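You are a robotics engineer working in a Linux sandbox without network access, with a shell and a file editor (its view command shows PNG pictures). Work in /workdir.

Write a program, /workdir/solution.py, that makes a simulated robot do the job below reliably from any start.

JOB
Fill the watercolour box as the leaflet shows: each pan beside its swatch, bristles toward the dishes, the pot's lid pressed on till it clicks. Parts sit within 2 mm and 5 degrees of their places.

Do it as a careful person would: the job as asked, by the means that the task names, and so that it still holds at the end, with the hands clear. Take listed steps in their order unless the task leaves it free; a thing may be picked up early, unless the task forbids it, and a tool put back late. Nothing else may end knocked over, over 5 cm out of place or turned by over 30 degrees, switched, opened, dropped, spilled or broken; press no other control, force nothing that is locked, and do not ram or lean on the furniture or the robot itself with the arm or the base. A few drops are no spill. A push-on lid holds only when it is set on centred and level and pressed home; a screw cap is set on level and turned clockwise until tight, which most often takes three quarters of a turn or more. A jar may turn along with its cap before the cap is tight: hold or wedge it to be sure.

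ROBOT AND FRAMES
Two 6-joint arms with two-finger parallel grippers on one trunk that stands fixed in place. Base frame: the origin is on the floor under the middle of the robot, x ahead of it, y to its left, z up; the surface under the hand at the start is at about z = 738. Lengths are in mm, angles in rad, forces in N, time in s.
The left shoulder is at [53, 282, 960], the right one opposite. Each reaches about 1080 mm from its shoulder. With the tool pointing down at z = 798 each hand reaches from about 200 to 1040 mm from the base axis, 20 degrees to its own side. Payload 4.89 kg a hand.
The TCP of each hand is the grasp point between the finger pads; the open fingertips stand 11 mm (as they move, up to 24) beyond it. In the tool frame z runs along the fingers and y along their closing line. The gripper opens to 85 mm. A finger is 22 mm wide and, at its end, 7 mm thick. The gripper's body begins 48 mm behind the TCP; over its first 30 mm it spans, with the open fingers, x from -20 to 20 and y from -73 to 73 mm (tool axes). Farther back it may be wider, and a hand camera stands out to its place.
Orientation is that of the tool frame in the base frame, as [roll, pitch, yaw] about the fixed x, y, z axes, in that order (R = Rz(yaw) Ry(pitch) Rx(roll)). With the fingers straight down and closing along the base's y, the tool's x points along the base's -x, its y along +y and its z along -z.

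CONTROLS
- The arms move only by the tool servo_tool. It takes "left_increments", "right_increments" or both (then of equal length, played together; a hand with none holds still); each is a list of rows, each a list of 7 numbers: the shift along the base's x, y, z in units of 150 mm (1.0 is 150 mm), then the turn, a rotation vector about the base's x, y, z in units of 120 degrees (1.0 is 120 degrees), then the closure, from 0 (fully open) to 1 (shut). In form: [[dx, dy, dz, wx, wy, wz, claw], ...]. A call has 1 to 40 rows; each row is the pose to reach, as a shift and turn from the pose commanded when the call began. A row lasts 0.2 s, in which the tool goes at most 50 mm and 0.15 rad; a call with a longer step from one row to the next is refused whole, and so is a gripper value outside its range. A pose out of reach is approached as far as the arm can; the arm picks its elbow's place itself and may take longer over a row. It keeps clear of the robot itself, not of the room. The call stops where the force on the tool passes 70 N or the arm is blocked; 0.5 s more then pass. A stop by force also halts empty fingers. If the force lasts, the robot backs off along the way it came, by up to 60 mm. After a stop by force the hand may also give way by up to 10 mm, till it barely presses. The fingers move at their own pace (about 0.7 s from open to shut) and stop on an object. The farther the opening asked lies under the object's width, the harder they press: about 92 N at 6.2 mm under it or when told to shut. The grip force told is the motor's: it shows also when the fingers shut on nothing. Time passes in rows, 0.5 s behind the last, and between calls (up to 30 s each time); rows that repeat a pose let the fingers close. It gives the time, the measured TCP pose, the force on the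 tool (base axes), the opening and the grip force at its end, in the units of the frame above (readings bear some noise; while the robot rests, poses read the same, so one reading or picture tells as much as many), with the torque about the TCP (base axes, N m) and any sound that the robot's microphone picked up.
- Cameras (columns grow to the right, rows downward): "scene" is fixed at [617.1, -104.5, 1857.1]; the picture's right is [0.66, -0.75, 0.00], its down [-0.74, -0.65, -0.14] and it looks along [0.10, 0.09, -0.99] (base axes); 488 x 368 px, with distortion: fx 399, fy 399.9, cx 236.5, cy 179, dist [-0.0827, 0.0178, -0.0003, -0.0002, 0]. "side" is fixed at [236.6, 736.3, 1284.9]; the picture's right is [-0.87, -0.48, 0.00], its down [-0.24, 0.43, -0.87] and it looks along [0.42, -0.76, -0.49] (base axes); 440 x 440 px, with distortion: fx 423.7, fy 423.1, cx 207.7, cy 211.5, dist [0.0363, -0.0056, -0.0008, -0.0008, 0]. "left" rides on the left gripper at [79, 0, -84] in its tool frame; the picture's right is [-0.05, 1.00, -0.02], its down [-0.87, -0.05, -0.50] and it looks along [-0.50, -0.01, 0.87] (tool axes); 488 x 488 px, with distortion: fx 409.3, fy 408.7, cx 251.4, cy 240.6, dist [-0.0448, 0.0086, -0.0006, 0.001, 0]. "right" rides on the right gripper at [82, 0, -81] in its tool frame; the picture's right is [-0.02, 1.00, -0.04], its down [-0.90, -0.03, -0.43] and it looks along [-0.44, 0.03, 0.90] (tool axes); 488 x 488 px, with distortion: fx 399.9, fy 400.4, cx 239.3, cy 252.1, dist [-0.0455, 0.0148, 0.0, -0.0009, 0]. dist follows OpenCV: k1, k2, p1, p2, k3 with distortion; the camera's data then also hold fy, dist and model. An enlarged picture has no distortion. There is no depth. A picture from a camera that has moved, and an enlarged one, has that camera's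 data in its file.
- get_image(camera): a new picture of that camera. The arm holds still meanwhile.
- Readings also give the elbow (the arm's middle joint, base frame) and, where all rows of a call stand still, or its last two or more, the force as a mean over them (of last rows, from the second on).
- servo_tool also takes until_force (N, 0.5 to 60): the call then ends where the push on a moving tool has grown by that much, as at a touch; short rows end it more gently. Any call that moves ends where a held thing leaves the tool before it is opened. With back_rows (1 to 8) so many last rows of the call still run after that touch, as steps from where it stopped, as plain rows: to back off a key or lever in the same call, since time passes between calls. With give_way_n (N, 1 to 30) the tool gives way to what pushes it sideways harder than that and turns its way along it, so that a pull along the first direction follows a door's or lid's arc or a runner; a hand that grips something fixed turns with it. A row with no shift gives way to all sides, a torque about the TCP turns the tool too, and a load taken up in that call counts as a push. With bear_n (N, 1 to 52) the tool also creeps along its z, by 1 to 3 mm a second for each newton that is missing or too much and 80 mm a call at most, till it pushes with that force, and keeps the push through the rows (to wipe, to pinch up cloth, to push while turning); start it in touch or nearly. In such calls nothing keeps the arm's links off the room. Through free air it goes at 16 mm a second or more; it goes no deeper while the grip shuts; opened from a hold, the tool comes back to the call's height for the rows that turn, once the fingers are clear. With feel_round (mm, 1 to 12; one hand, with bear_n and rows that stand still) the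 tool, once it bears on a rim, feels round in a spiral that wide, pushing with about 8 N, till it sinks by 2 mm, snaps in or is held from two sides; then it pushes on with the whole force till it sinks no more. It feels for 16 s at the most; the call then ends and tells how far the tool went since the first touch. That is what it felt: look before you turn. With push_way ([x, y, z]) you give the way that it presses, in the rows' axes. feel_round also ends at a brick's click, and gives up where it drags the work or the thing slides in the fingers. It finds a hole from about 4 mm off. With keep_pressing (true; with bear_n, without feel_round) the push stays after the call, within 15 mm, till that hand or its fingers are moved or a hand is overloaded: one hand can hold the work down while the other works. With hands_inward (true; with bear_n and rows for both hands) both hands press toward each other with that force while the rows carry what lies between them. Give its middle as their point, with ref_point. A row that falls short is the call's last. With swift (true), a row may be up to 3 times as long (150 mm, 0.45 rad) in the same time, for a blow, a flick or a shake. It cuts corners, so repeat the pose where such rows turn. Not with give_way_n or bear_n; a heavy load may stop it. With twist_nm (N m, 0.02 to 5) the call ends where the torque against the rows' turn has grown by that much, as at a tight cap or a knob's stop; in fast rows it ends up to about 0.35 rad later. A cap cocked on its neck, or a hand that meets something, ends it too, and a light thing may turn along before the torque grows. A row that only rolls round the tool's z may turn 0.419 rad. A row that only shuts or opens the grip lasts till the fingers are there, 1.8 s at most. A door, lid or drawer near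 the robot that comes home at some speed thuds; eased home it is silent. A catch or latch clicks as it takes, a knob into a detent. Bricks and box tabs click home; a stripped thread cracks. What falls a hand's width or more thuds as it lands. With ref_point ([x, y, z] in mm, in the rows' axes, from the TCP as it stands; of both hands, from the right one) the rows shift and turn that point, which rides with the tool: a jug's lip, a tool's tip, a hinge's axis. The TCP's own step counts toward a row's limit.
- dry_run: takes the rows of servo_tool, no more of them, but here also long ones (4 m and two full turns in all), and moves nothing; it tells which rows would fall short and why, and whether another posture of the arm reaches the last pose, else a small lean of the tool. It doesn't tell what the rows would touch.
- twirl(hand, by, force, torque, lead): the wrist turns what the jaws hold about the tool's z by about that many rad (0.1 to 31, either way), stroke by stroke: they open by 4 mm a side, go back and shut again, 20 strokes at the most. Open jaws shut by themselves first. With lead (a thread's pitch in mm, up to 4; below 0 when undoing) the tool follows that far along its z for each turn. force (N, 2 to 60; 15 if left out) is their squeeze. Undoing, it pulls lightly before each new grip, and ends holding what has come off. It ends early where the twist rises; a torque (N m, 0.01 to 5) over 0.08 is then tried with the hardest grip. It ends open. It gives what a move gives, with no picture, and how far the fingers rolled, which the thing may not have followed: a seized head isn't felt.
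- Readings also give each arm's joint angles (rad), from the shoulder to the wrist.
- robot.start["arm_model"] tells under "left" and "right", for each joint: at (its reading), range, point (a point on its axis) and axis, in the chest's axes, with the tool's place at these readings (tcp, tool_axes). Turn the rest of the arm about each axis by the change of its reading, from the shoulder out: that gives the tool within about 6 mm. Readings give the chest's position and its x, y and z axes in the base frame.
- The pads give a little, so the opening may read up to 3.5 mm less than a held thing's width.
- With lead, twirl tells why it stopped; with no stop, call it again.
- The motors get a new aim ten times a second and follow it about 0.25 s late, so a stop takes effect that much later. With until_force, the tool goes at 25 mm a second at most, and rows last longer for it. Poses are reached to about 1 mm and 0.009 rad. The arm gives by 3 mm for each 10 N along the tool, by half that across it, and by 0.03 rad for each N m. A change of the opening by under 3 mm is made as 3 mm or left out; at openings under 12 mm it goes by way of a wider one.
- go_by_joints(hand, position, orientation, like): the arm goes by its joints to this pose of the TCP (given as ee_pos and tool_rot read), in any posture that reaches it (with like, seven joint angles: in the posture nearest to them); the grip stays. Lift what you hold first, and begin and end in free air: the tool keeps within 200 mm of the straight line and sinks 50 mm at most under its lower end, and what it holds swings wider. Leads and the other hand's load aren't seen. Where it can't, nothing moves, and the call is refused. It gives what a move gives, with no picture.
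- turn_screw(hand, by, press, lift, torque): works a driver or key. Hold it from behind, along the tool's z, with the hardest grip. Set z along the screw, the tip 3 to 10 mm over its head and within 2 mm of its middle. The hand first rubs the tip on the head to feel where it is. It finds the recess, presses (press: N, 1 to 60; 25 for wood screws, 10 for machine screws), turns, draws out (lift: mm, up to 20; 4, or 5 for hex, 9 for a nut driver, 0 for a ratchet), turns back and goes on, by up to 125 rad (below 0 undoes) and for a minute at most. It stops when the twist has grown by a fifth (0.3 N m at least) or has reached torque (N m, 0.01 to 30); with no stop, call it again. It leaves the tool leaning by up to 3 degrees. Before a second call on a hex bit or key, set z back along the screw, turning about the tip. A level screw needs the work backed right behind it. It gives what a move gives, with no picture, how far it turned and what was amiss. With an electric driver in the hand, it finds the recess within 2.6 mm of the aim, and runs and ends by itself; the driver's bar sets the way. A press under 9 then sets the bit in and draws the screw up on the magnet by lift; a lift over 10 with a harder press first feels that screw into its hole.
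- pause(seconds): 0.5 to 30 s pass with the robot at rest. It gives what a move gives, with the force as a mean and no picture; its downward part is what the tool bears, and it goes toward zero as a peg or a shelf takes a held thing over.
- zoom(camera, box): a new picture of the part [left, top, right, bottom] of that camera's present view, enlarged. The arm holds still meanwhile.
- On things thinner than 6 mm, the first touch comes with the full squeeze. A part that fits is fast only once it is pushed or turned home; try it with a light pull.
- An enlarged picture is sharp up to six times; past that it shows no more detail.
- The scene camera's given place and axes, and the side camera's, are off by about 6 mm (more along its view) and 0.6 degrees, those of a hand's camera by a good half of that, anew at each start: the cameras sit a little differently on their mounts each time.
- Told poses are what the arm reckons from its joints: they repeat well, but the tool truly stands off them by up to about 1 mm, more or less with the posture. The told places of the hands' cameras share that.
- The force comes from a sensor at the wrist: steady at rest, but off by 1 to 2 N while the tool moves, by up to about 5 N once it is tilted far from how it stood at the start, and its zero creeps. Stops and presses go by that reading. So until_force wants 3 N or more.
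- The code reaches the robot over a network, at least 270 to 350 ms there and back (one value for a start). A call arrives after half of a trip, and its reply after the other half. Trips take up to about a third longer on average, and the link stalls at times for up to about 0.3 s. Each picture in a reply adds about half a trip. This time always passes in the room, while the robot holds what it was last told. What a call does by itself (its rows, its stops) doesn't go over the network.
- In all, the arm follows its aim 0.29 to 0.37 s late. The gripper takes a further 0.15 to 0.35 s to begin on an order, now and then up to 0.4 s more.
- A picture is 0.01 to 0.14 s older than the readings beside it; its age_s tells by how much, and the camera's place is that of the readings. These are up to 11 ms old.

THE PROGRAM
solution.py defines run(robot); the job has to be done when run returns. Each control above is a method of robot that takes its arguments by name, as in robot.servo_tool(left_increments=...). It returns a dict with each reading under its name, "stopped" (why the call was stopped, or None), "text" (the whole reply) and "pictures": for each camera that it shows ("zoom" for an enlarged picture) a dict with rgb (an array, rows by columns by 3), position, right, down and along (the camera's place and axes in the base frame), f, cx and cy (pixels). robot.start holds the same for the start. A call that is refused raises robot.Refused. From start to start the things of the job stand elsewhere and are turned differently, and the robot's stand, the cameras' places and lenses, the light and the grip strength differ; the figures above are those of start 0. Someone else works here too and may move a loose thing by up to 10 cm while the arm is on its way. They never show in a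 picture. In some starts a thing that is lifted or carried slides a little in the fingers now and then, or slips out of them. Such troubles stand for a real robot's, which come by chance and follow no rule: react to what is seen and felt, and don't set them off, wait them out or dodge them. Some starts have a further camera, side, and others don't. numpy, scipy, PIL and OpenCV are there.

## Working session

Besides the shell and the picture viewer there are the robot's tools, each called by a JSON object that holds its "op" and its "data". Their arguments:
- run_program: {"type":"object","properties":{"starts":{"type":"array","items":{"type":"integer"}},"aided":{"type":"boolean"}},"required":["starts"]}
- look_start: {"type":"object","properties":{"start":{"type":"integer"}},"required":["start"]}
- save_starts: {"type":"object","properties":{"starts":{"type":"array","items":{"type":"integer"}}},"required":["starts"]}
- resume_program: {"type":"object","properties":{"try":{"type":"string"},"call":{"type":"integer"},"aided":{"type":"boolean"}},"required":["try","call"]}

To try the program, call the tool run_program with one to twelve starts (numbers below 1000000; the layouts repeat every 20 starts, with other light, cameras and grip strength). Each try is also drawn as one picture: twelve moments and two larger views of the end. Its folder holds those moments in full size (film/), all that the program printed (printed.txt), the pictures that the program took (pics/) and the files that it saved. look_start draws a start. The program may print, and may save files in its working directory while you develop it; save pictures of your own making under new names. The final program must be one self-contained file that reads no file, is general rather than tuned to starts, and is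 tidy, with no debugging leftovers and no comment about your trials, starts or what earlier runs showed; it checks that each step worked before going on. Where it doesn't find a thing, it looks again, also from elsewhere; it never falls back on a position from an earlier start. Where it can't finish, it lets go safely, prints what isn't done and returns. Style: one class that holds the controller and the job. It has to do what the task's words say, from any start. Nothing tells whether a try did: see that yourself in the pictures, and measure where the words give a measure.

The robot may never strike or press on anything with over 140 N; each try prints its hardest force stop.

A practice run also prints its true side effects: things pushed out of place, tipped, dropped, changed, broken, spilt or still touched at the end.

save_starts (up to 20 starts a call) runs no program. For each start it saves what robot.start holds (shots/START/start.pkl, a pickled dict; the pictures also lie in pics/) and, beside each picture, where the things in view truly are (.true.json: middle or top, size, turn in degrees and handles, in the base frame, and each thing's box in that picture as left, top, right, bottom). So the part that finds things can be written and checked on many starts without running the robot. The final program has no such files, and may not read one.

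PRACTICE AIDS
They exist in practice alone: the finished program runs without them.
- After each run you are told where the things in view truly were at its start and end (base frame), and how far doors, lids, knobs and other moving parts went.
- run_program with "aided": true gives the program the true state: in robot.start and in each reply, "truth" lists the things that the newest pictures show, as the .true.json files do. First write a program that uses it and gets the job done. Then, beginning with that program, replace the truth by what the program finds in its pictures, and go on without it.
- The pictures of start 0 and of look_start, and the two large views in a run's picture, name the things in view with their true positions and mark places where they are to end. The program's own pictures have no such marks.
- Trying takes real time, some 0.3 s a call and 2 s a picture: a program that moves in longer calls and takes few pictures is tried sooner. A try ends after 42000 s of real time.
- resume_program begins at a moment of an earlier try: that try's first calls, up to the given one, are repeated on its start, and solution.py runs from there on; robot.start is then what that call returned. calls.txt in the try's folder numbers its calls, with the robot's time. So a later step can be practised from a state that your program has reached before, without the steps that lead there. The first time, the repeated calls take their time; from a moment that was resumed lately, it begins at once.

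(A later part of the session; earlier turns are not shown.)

View /workdir/v/a.png

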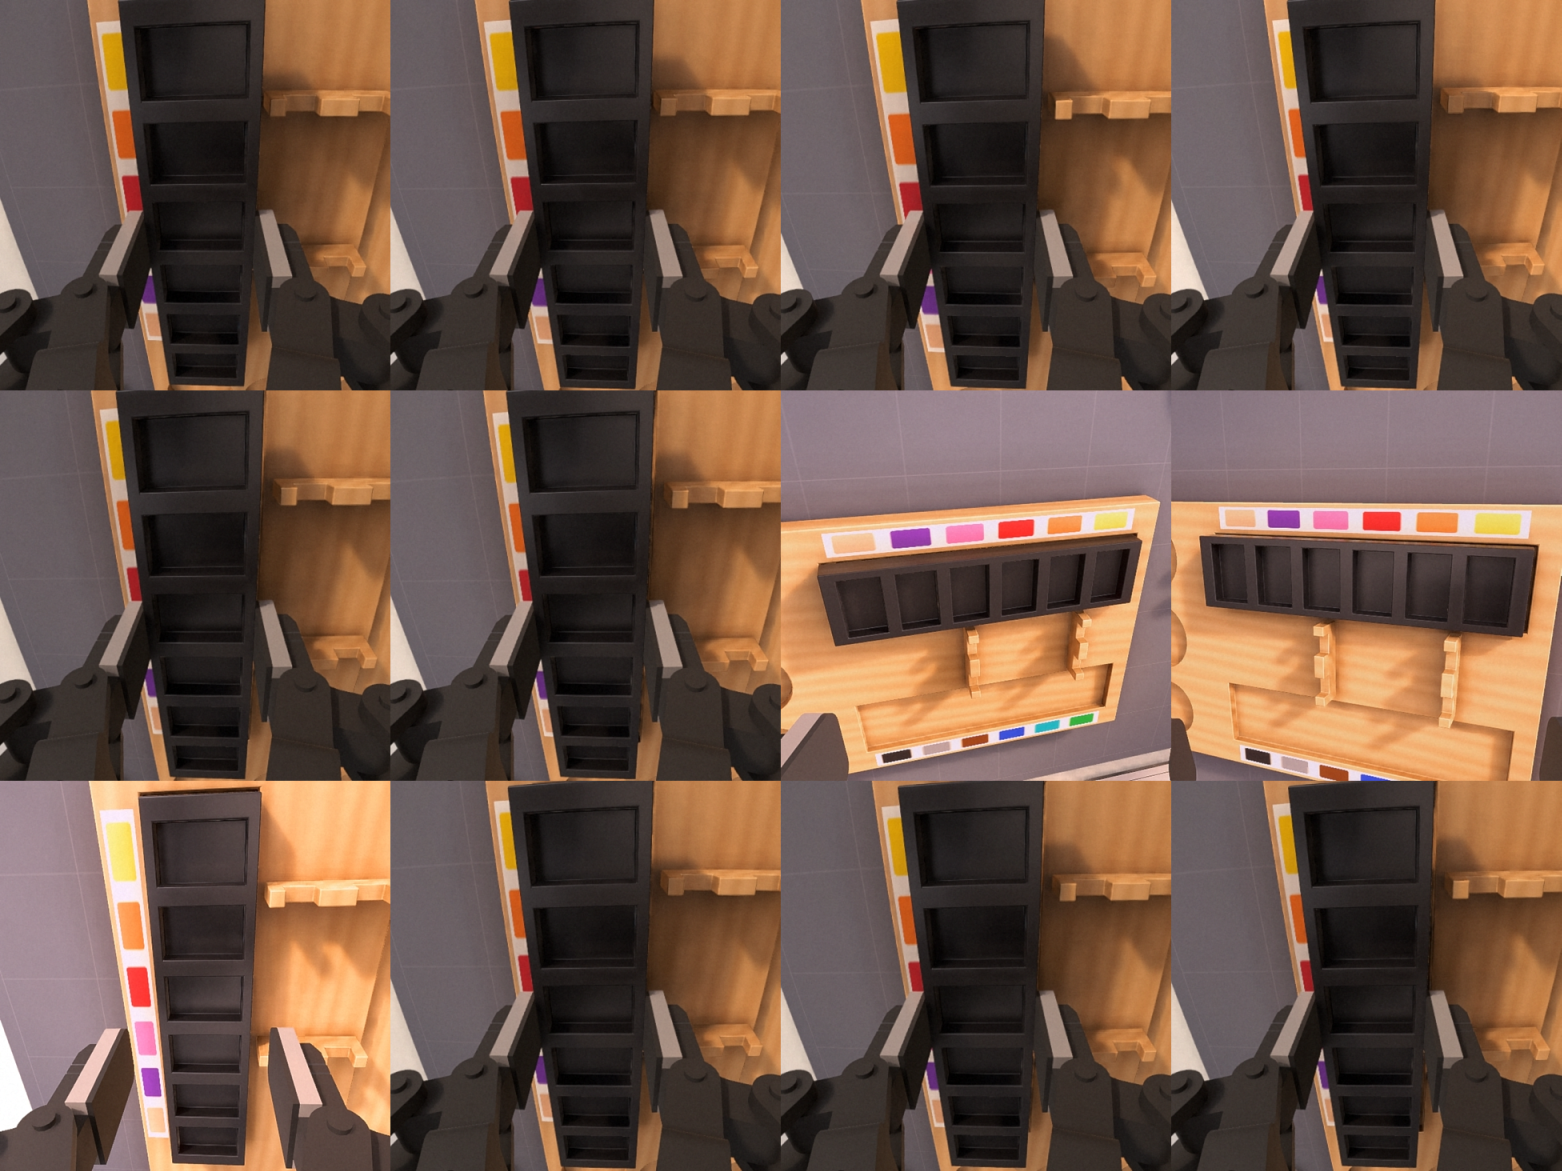

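```bash
cd /workdir && wc -l src/*.py dev/*.py && cat src/a_head.py src/b_arm.py
```

```text
   136 src/a_head.py
   233 src/b_arm.py
   341 src/c_see.py
   127 src/d_box.py
   163 src/e_parts.py
   118 src/f_plan.py
   101 src/g_hand.py
    81 src/h_job.py
    46 dev/ba0.py
    30 dev/base.py
    11 dev/build.py
    16 dev/ed.py
    13 dev/geo.py
    72 dev/hook.py
    34 dev/m1.py
    23 dev/m2.py
    33 dev/main_e1.py
     4 dev/main_m1.py
    18 dev/main_s1.py
     6 dev/main_survey.py
    12 dev/mont.py
    63 dev/off.py
  1300 dev/sol.py
  2981 total
"""Fill the watercolour box in the leaflet's order: rails, brushes, pans, dishes, pot, lid.

The hand cameras are calibrated on the box's swatches. Every part is then located by
fitting the edges of its model to pictures: before it is taken, in the hand, and in its seat.
Poses are 4 x 4 matrices, lengths are in mm and angles in rad.
"""
from itertools import product
from types import SimpleNamespace

import cv2
import numpy as np
from numpy.linalg import inv, norm
from scipy import fft, ndimage
from scipy.optimize import least_squares, linear_sum_assignment
from scipy.spatial.transform import Rotation

DEG = np.pi / 180
SIDE = {"left": 1, "right": -1}
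DOWN = np.diag([-1.0, 1.0, -1.0, 1.0])
WIDE = 85.0
PAD_HALF_WIDTH = 11.0
TABLE_GUESS = 738.0

# The kit at its design size; its true scale is measured on the box. The box's frame lies on
# its top, midway between the swatches, with x toward the far row and y away from the wells.
HALF = {"rail": (20, 88, 7), "brush": (5, 82.3, 5), "pan": (15.5, 10, 8.5),
        "dish": (22, 22, 10), "pot": (20, 20, 21.5), "lid": (23.2, 23.2, 5.9)}
COUNT = {"rail": 2, "brush": 2, "pan": 12, "dish": 2, "pot": 1, "lid": 1}
ROUND = ("dish", "pot", "lid")
CELLS = (70, 42, 14, -14, -42, -70)
SWATCH_X, RAIL_X, BRUSH_X, WELL_X, WELL_Y = 76.43, 47, 12, 53, -142
BOX_SPAN = ((-85, -180, -18), (85, 100, 0))
REST_SPANS = (((-22.8, 52.8, 0), (22.8, 58.8, 16.3)), ((-22.8, -17.8, 0), (22.8, -11.8, 16.3)))
MAT_SPAN = ((-161, -441, -28), (161, 361, -18))
STAND_SPAN = ((-14, -62, -14), (14, 62, 4))
LABEL_HEIGHT = 0.2
HANDLE_LENGTH = 122.4
# How deep each part sinks into its seat, how high over its foot the fingertips may hold it,
# and how far from its middle.
SINK = {"rail": 5, "brush": 7.3, "pan": 7.5, "dish": 7, "pot": 7, "lid": 6.8}
GRIP_HEIGHTS = {"rail": (6.4,), "brush": (-2, 1), "pan": (8.8,), "dish": (9,), "pot": (20,),
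                "lid": (1.8,)}
GRIP_OFFSETS = {"rail": (0, 7, -7, 30, -30), "brush": (34, 0), "pan": (0, 2.5, -2.5)}
SQUEEZE = 5
DEEP, HIGH = 2.5, 1.5
CLOSE = (1, 1, 1, 0.015, 0.015, 0.02)


def shift(x, y, z):
    pose = np.eye(4)
    pose[:3, 3] = x, y, z
    return pose


def turn(x, y, z):
    pose = np.eye(4)
    pose[:3, :3] = cv2.Rodrigues(np.array([x, y, z], float))[0]
    return pose


def rotvec(pose):
    return Rotation.from_matrix(pose[:3, :3]).as_rotvec()


def apply(pose, points):
    return np.asarray(points, float) @ pose[:3, :3].T + pose[:3, 3]


def placed(pose, point):
    """The pose's orientation at another point."""
    return shift(*(point - pose[:3, 3])) @ pose


def nudged(pose, step):
    """The pose shifted by step[:3] and turned about its own origin by step[3:]."""
    return placed(turn(*step[3:]) @ pose, pose[:3, 3] + step[:3])


def between(start, end):
    """The step that nudges one pose onto another."""
    return np.r_[end[:3, 3] - start[:3, 3], rotvec(end @ inv(start))]


def heading(pose):
    return np.arctan2(pose[1, 0] - pose[0, 1], pose[0, 0] + pose[1, 1])


def levelled(pose):
    return shift(*pose[:3, 3]) @ turn(0, 0, heading(pose))


def upward(pose):
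    """The axis of the pose's own frame that points most nearly up."""
    axis = np.abs(pose[2, :3]).argmax()
    return np.eye(3)[axis] * np.sign(pose[2, axis])


def facing_up(axis):
    """An orientation that has this axis of its own frame pointing up."""
    pose = np.eye(4)
    pose[:3, :3] = np.roll(axis, 1), np.cross(axis, np.roll(axis, 1)), axis
    return pose


def unit(vectors):
    return vectors / (norm(vectors, axis=-1, keepdims=True) + 1e-9)


def block(pose, low, high, scale=1.0):
    """A solid cuboid, as its middle's pose and its half sizes."""
    low, high = np.multiply(low, scale), np.multiply(high, scale)
    return pose @ shift(*(low + high) / 2), np.abs(high - low) / 2


class BoxFiller:
    """The controller and the job. A step that fails raises RuntimeError and is tried anew."""

    def __init__(self, robot):
        self.robot = robot
        self.reading = robot.start
        self.random = np.random.default_rng(0)
        self.opening = {hand: WIDE for hand in SIDE}
        self.arm_error = {hand: np.zeros(3) for hand in SIDE}
        self.mount_error = {hand: np.eye(4) for hand in SIDE}
        self.lens = {hand: self.make_view(robot.start["pictures"][hand], hand) for hand in SIDE}
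        self.mount = {hand: self.lens[hand].mount for hand in SIDE}
        self.scale = 0.96
        self.box = None
        self.mat = None
        self.seats = {}
        self.parts = []
        self.stands = []
        self.decoys = []
        self.hand = "left"
        self.held = None

    # ------------------------------------------------------------------ arms

    def tool(self, hand):
        pose = shift(*(self.reading[hand + "_ee_pos"] + self.arm_error[hand]))
        pose[:3, :3] = Rotation.from_euler("xyz", self.reading[hand + "_tool_rot"]).as_matrix()
        return pose

    def chain(self, hand, angles):
        """The tool's pose at these joint angles, with a point and the axis of each joint."""
        model = self.robot.start["arm_model"][hand]
        frame = shift(*self.robot.start["chest position"])
        frame[:3, :3] = np.transpose(self.robot.start["chest axes"])
        points, axes = [], []
        for point, axis, change in zip(np.array(model["point"]), np.array(model["axis"]),
                                       np.subtract(angles, model["at"])):
            points.append(apply(frame, point))
            axes.append(frame[:3, :3] @ axis)
            joint = turn(*axis * change)
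            joint[:3, 3] = point - joint[:3, :3] @ point
            frame = frame @ joint
        tool = shift(*model["tcp"])
        tool[:3, :3] = np.transpose(model["tool_axes"])
        return frame @ tool, np.array(points), np.array(axes)

    def posture(self, hand, pose, bend=0.22):
        """Joint angles for a pose, with the elbow bent and the wrist off the table, or None."""
        model = self.robot.start["arm_model"][hand]
        angles = np.array(model["at"])
        low, high = np.transpose(model["range"])
        for _ in range(25):
            tool, points, axes = self.chain(hand, angles)
            error = between(tool, pose) * [1, 1, 1, 300, 300, 300]
            if norm(error) < 0.3:
                easy = angles[3] > bend and np.sin(angles[5]) > 0.4 and abs(angles[6]) < 2.9
                return angles if easy and points[3:6, 2].min() > TABLE_GUESS + 125 else None
            rates = np.vstack([np.cross(axes, tool[:3, 3] - points).T, 300 * axes.T])
            step = np.linalg.solve(rates.T @ rates + 30 * np.eye(7), rates.T @ error)
            angles = angles + step * min(1, 0.6 / np.abs(step[:6]).max())
            angles[:6] = np.clip(angles[:6], low[:6], high[:6])
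            angles[6] = (angles[6] + np.pi) % (2 * np.pi) - np.pi
        return None

    def outward(self, hand, point):
        """The level way from the arm's base to a point."""
        return (point - np.array(self.robot.start["arm_model"][hand]["point"][1])) * [1, 1, 0]

    def play(self, hand, poses, **options):
        """Send the tool through the poses; returns why it was stopped, or None."""
        closure = float(np.clip(1 - self.opening[hand] / WIDE, 0, 1))
        units = np.repeat([150, 120 * DEG], 3)
        start = self.tool(hand)
        for first in range(0, len(poses), 40):
            batch = poses[first:first + 40]
            rows = [(between(start, pose) / units).tolist() + [closure] for pose in batch]
            self.reading = self.robot.servo_tool(**{hand + "_increments": rows}, **options)
            if self.load(hand) and not self.gripping(hand):
                raise RuntimeError(f"the {self.held.part.kind} slipped out of the fingers")
            if self.reading["stopped"]:
                return self.reading["stopped"]
            start = batch[-1]
        return None

    @staticmethod
    def line(start, end, pace):
        step = between(start, end)
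        count = int(max(norm(step[:3]) / pace, norm(step[3:]) / 0.13)) + 1
        return [nudged(start, step * (i + 1) / count) for i in range(count)]

    def move(self, hand, pose, pace=20, **options):
        return self.play(hand, self.line(self.tool(hand), pose, pace), **options)

    def settle(self, hand, pose, points):
        """Creep toward a pose until these points of the tool's frame stand at their places."""
        for tolerance in (0.65, 0.7, 0.8, 0.9, 1):
            tool = self.tool(hand)
            if norm((apply(tool, points) - apply(pose, points)) * [1, 1, 0.5], axis=1).max() < tolerance:
                return
            self.play(hand, [nudged(tool, 0.8 * between(tool, pose))])

    def jaws(self, hand, opening):
        """Drive the fingers to an opening; returns the opening they came to."""
        self.opening[hand] = opening
        self.play(hand, [self.tool(hand)] * 2)
        return self.reading[hand + "_width"]

    def gripping(self, hand):
        return self.reading[hand + "_finger_force"] > 5

    def route(self, hand, goal, height):
        """Poses that lead up, across with the lowest point at this height, and down."""
        start = self.tool(hand)
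        angles = np.array(self.reading[hand + "_joint angles"])
        final = self.posture(hand, goal, 0.08)
        if final is None:
            raise RuntimeError("a pose is out of reach")
        solids = self.gripper(hand) + self.load(hand)

        def raised(pose):
            return shift(0, 0, max(0, height - self.lowest(solids, pose))) @ pose

        ends = raised(start)[:3, 3], raised(goal)[:3, 3]
        count = int(max(norm(ends[1] - ends[0]) / 42, np.abs(final - angles).max() / 0.115)) + 1
        stations = [start, raised(start), raised(start)]
        for share in np.arange(1, count) / count:
            pose = self.chain(hand, angles + share * (final - angles))[0]
            stations.append(raised(placed(pose, ends[0] + share * (ends[1] - ends[0]))))
        return stations + [raised(goal), raised(goal), goal]

    def travel(self, hand, goal):
        """Bring the tool to a pose over everything that stands on the table."""
        floor = TABLE_GUESS + 120 if self.box is None else self.box[2, 3] + 36
        solids, obstacles = self.gripper(hand) + self.load(hand), self.obstacles()
        for height in floor + np.array([0, 15, 35, 60, 100]):
            stations = self.route(hand, goal, height)
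            if all(self.gap(solids, obstacles, pose) > 8 for pose in stations[2:-2]):
                break
        poses = []
        for here, there in zip(stations, stations[1:]):
            if poses or norm(between(here, there)) > 0.01:
                poses += self.line(here, there, 45)
        stopped = self.play(hand, poses)
        if stopped:
            raise RuntimeError(stopped)
        if norm(between(self.tool(hand), goal)[:3]) > 4:
            self.move(hand, goal)
        if norm(between(self.tool(hand), goal)[:3]) > 4:
            raise RuntimeError("the arm fell short")

    def park(self, hand):
        rest = shift(400, 500 * SIDE[hand], TABLE_GUESS + 250) @ DOWN
        if norm(between(self.tool(hand), rest)[:3]) > 20:
            self.travel(hand, rest)

    def make_room(self, hand):
        self.park("left" if hand == "right" else "right")
        self.hand = hand

    # ------------------------------------------------------------------ solids

    @staticmethod
    def fingertip(opening):
        """How far the fingertips stand beyond the TCP."""
        return np.interp(opening, [0, 15, 30, 45, 60, 85], [24.3, 24.6, 23.9, 22.1, 19.2, 11.3])

    def fingers(self, opening):
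        """The fingers' pads, knuckles and links as solids in the tool's frame."""
        inner, tip = opening / 2, self.fingertip(opening)
        spans = (((-PAD_HALF_WIDTH, inner, tip - 38), (PAD_HALF_WIDTH, inner + 7.5, tip)),
                 ((-8, inner + 7, tip - 38), (8, inner + 17, tip - 16)),
                 ((-15, inner, tip - 52), (15, inner + 30, tip - 36)),
                 ((-20, inner / 2, -48), (20, min(73, inner + 52), tip - 50)))
        return [block(np.eye(4), np.multiply(low, (1, side, 1)), np.multiply(high, (1, side, 1)))
                for low, high in spans for side in (1, -1)]

    def gripper(self, hand, opening=None):
        """The whole hand with its camera, as solids in the tool's frame."""
        return self.fingers(self.opening[hand] if opening is None else opening) + [
            block(np.eye(4), (-24, -73, -78), (24, 73, -48)),
            block(np.eye(4), (-55, -50, -290), (50, 50, -78)),
            block(self.mount[hand], (-28, -26, -42), (28, 26, 8))]

    def load(self, hand):
        holding = self.held is not None and self.held.hand == hand
        return self.body(self.held.part.kind, self.held.pose) if holding else []

    def half(self, kind):
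        return np.multiply(HALF[kind], self.scale)

    def body(self, kind, pose):
        """A part as solids; four cuboids make an octagon round a round part."""
        if kind in ROUND:
            return [(pose @ turn(0, 0, k * np.pi / 4), self.half(kind) * [1, 0.414, 1])
                    for k in range(4)]
        return [(pose, self.half(kind))]

    def levels(self):
        """The heights of the table, the mat and the box's top."""
        return self.box[2, 3] + self.scale * np.array([MAT_SPAN[0][2], MAT_SPAN[1][2], 0])

    def leaflet(self):
        """The leaflet, which leans back behind the mat, as a solid with some margin."""
        low, high = np.multiply(MAT_SPAN, self.scale)
        foot = self.mat @ shift(high[0] + 18, (low[1] + high[1]) / 2, low[2])
        return block(foot @ turn(0, 29 * DEG, 0), (0, -216, 0), (30, 216, 315))

    def obstacles(self, but=None):
        """Everything on the table as solids, except one part and what is held."""
        if self.mat is None:
            return []
        table = block(shift(0, 0, self.levels()[0]), (150, -900, -60), (1400, 900, 0))
        solids = [table, block(self.mat, *MAT_SPAN, self.scale), self.leaflet()]
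        solids += [block(self.box, *span, self.scale) for span in (BOX_SPAN, *REST_SPANS)]
        for part in self.parts:
            if part is not but and not (self.held and self.held.part is part):
                solids += self.body(part.kind, part.pose)
        return solids

    @staticmethod
    def lowest(solids, frame=np.eye(4)):
        return min((frame @ pose)[2, 3] - np.abs((frame @ pose)[2, :3]) @ half
                   for pose, half in solids)

    @staticmethod
    def gap(solids, others, frame=np.eye(4)):
        """The least clearance between two sets of solids by separating axes; < 0 in overlap."""
        if not others:
            return np.inf
        poses, halves = frame @ np.array([s[0] for s in solids]), np.array([s[1] for s in solids])
        poses2, halves2 = np.array([s[0] for s in others]), np.array([s[1] for s in others])
        apart = poses2[None, :, :3, 3] - poses[:, None, :3, 3]
        rough = norm(apart, axis=2) - norm(halves, axis=1)[:, None] - norm(halves2, axis=1)
        i, j = np.nonzero(rough <= max(60, rough.min()))
        own, other = poses[i, :3, :3].transpose(0, 2, 1), poses2[j, :3, :3].transpose(0, 2, 1)
        crossed = np.cross(own[:, :, None], other[:, None]).reshape(-1, 9, 3)
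        axes = np.concatenate([own, other, crossed], axis=1)
        usable, axes = norm(axes, axis=2) > 0.01, unit(axes)
        spans = np.concatenate([own * halves[i, :, None], other * halves2[j, :, None]], axis=1)
        gaps = (np.abs(axes @ apart[i, j, :, None])[..., 0]
                - np.abs(axes @ spans.transpose(0, 2, 1)).sum(2))
        return np.where(usable, gaps, -np.inf).max(1).min()

    @staticmethod
    def hidden(eye, points, solids):
        """Which points lie in or behind one of the solids, seen from the eye."""
        covered = np.zeros(len(points), bool)
        for pose, half in solids:
            origin = (eye - pose[:3, 3]) @ pose[:3, :3]
            rays = pose[:3, :3].T @ (points - eye).T + 1e-9
            one, two = (-half - origin)[:, None] / rays, (half - origin)[:, None] / rays
            enter, leave = np.minimum(one, two).max(0), np.maximum(one, two).min(0)
            covered |= (enter < leave) & (enter < 1) & (leave > 0)
        return covered
```

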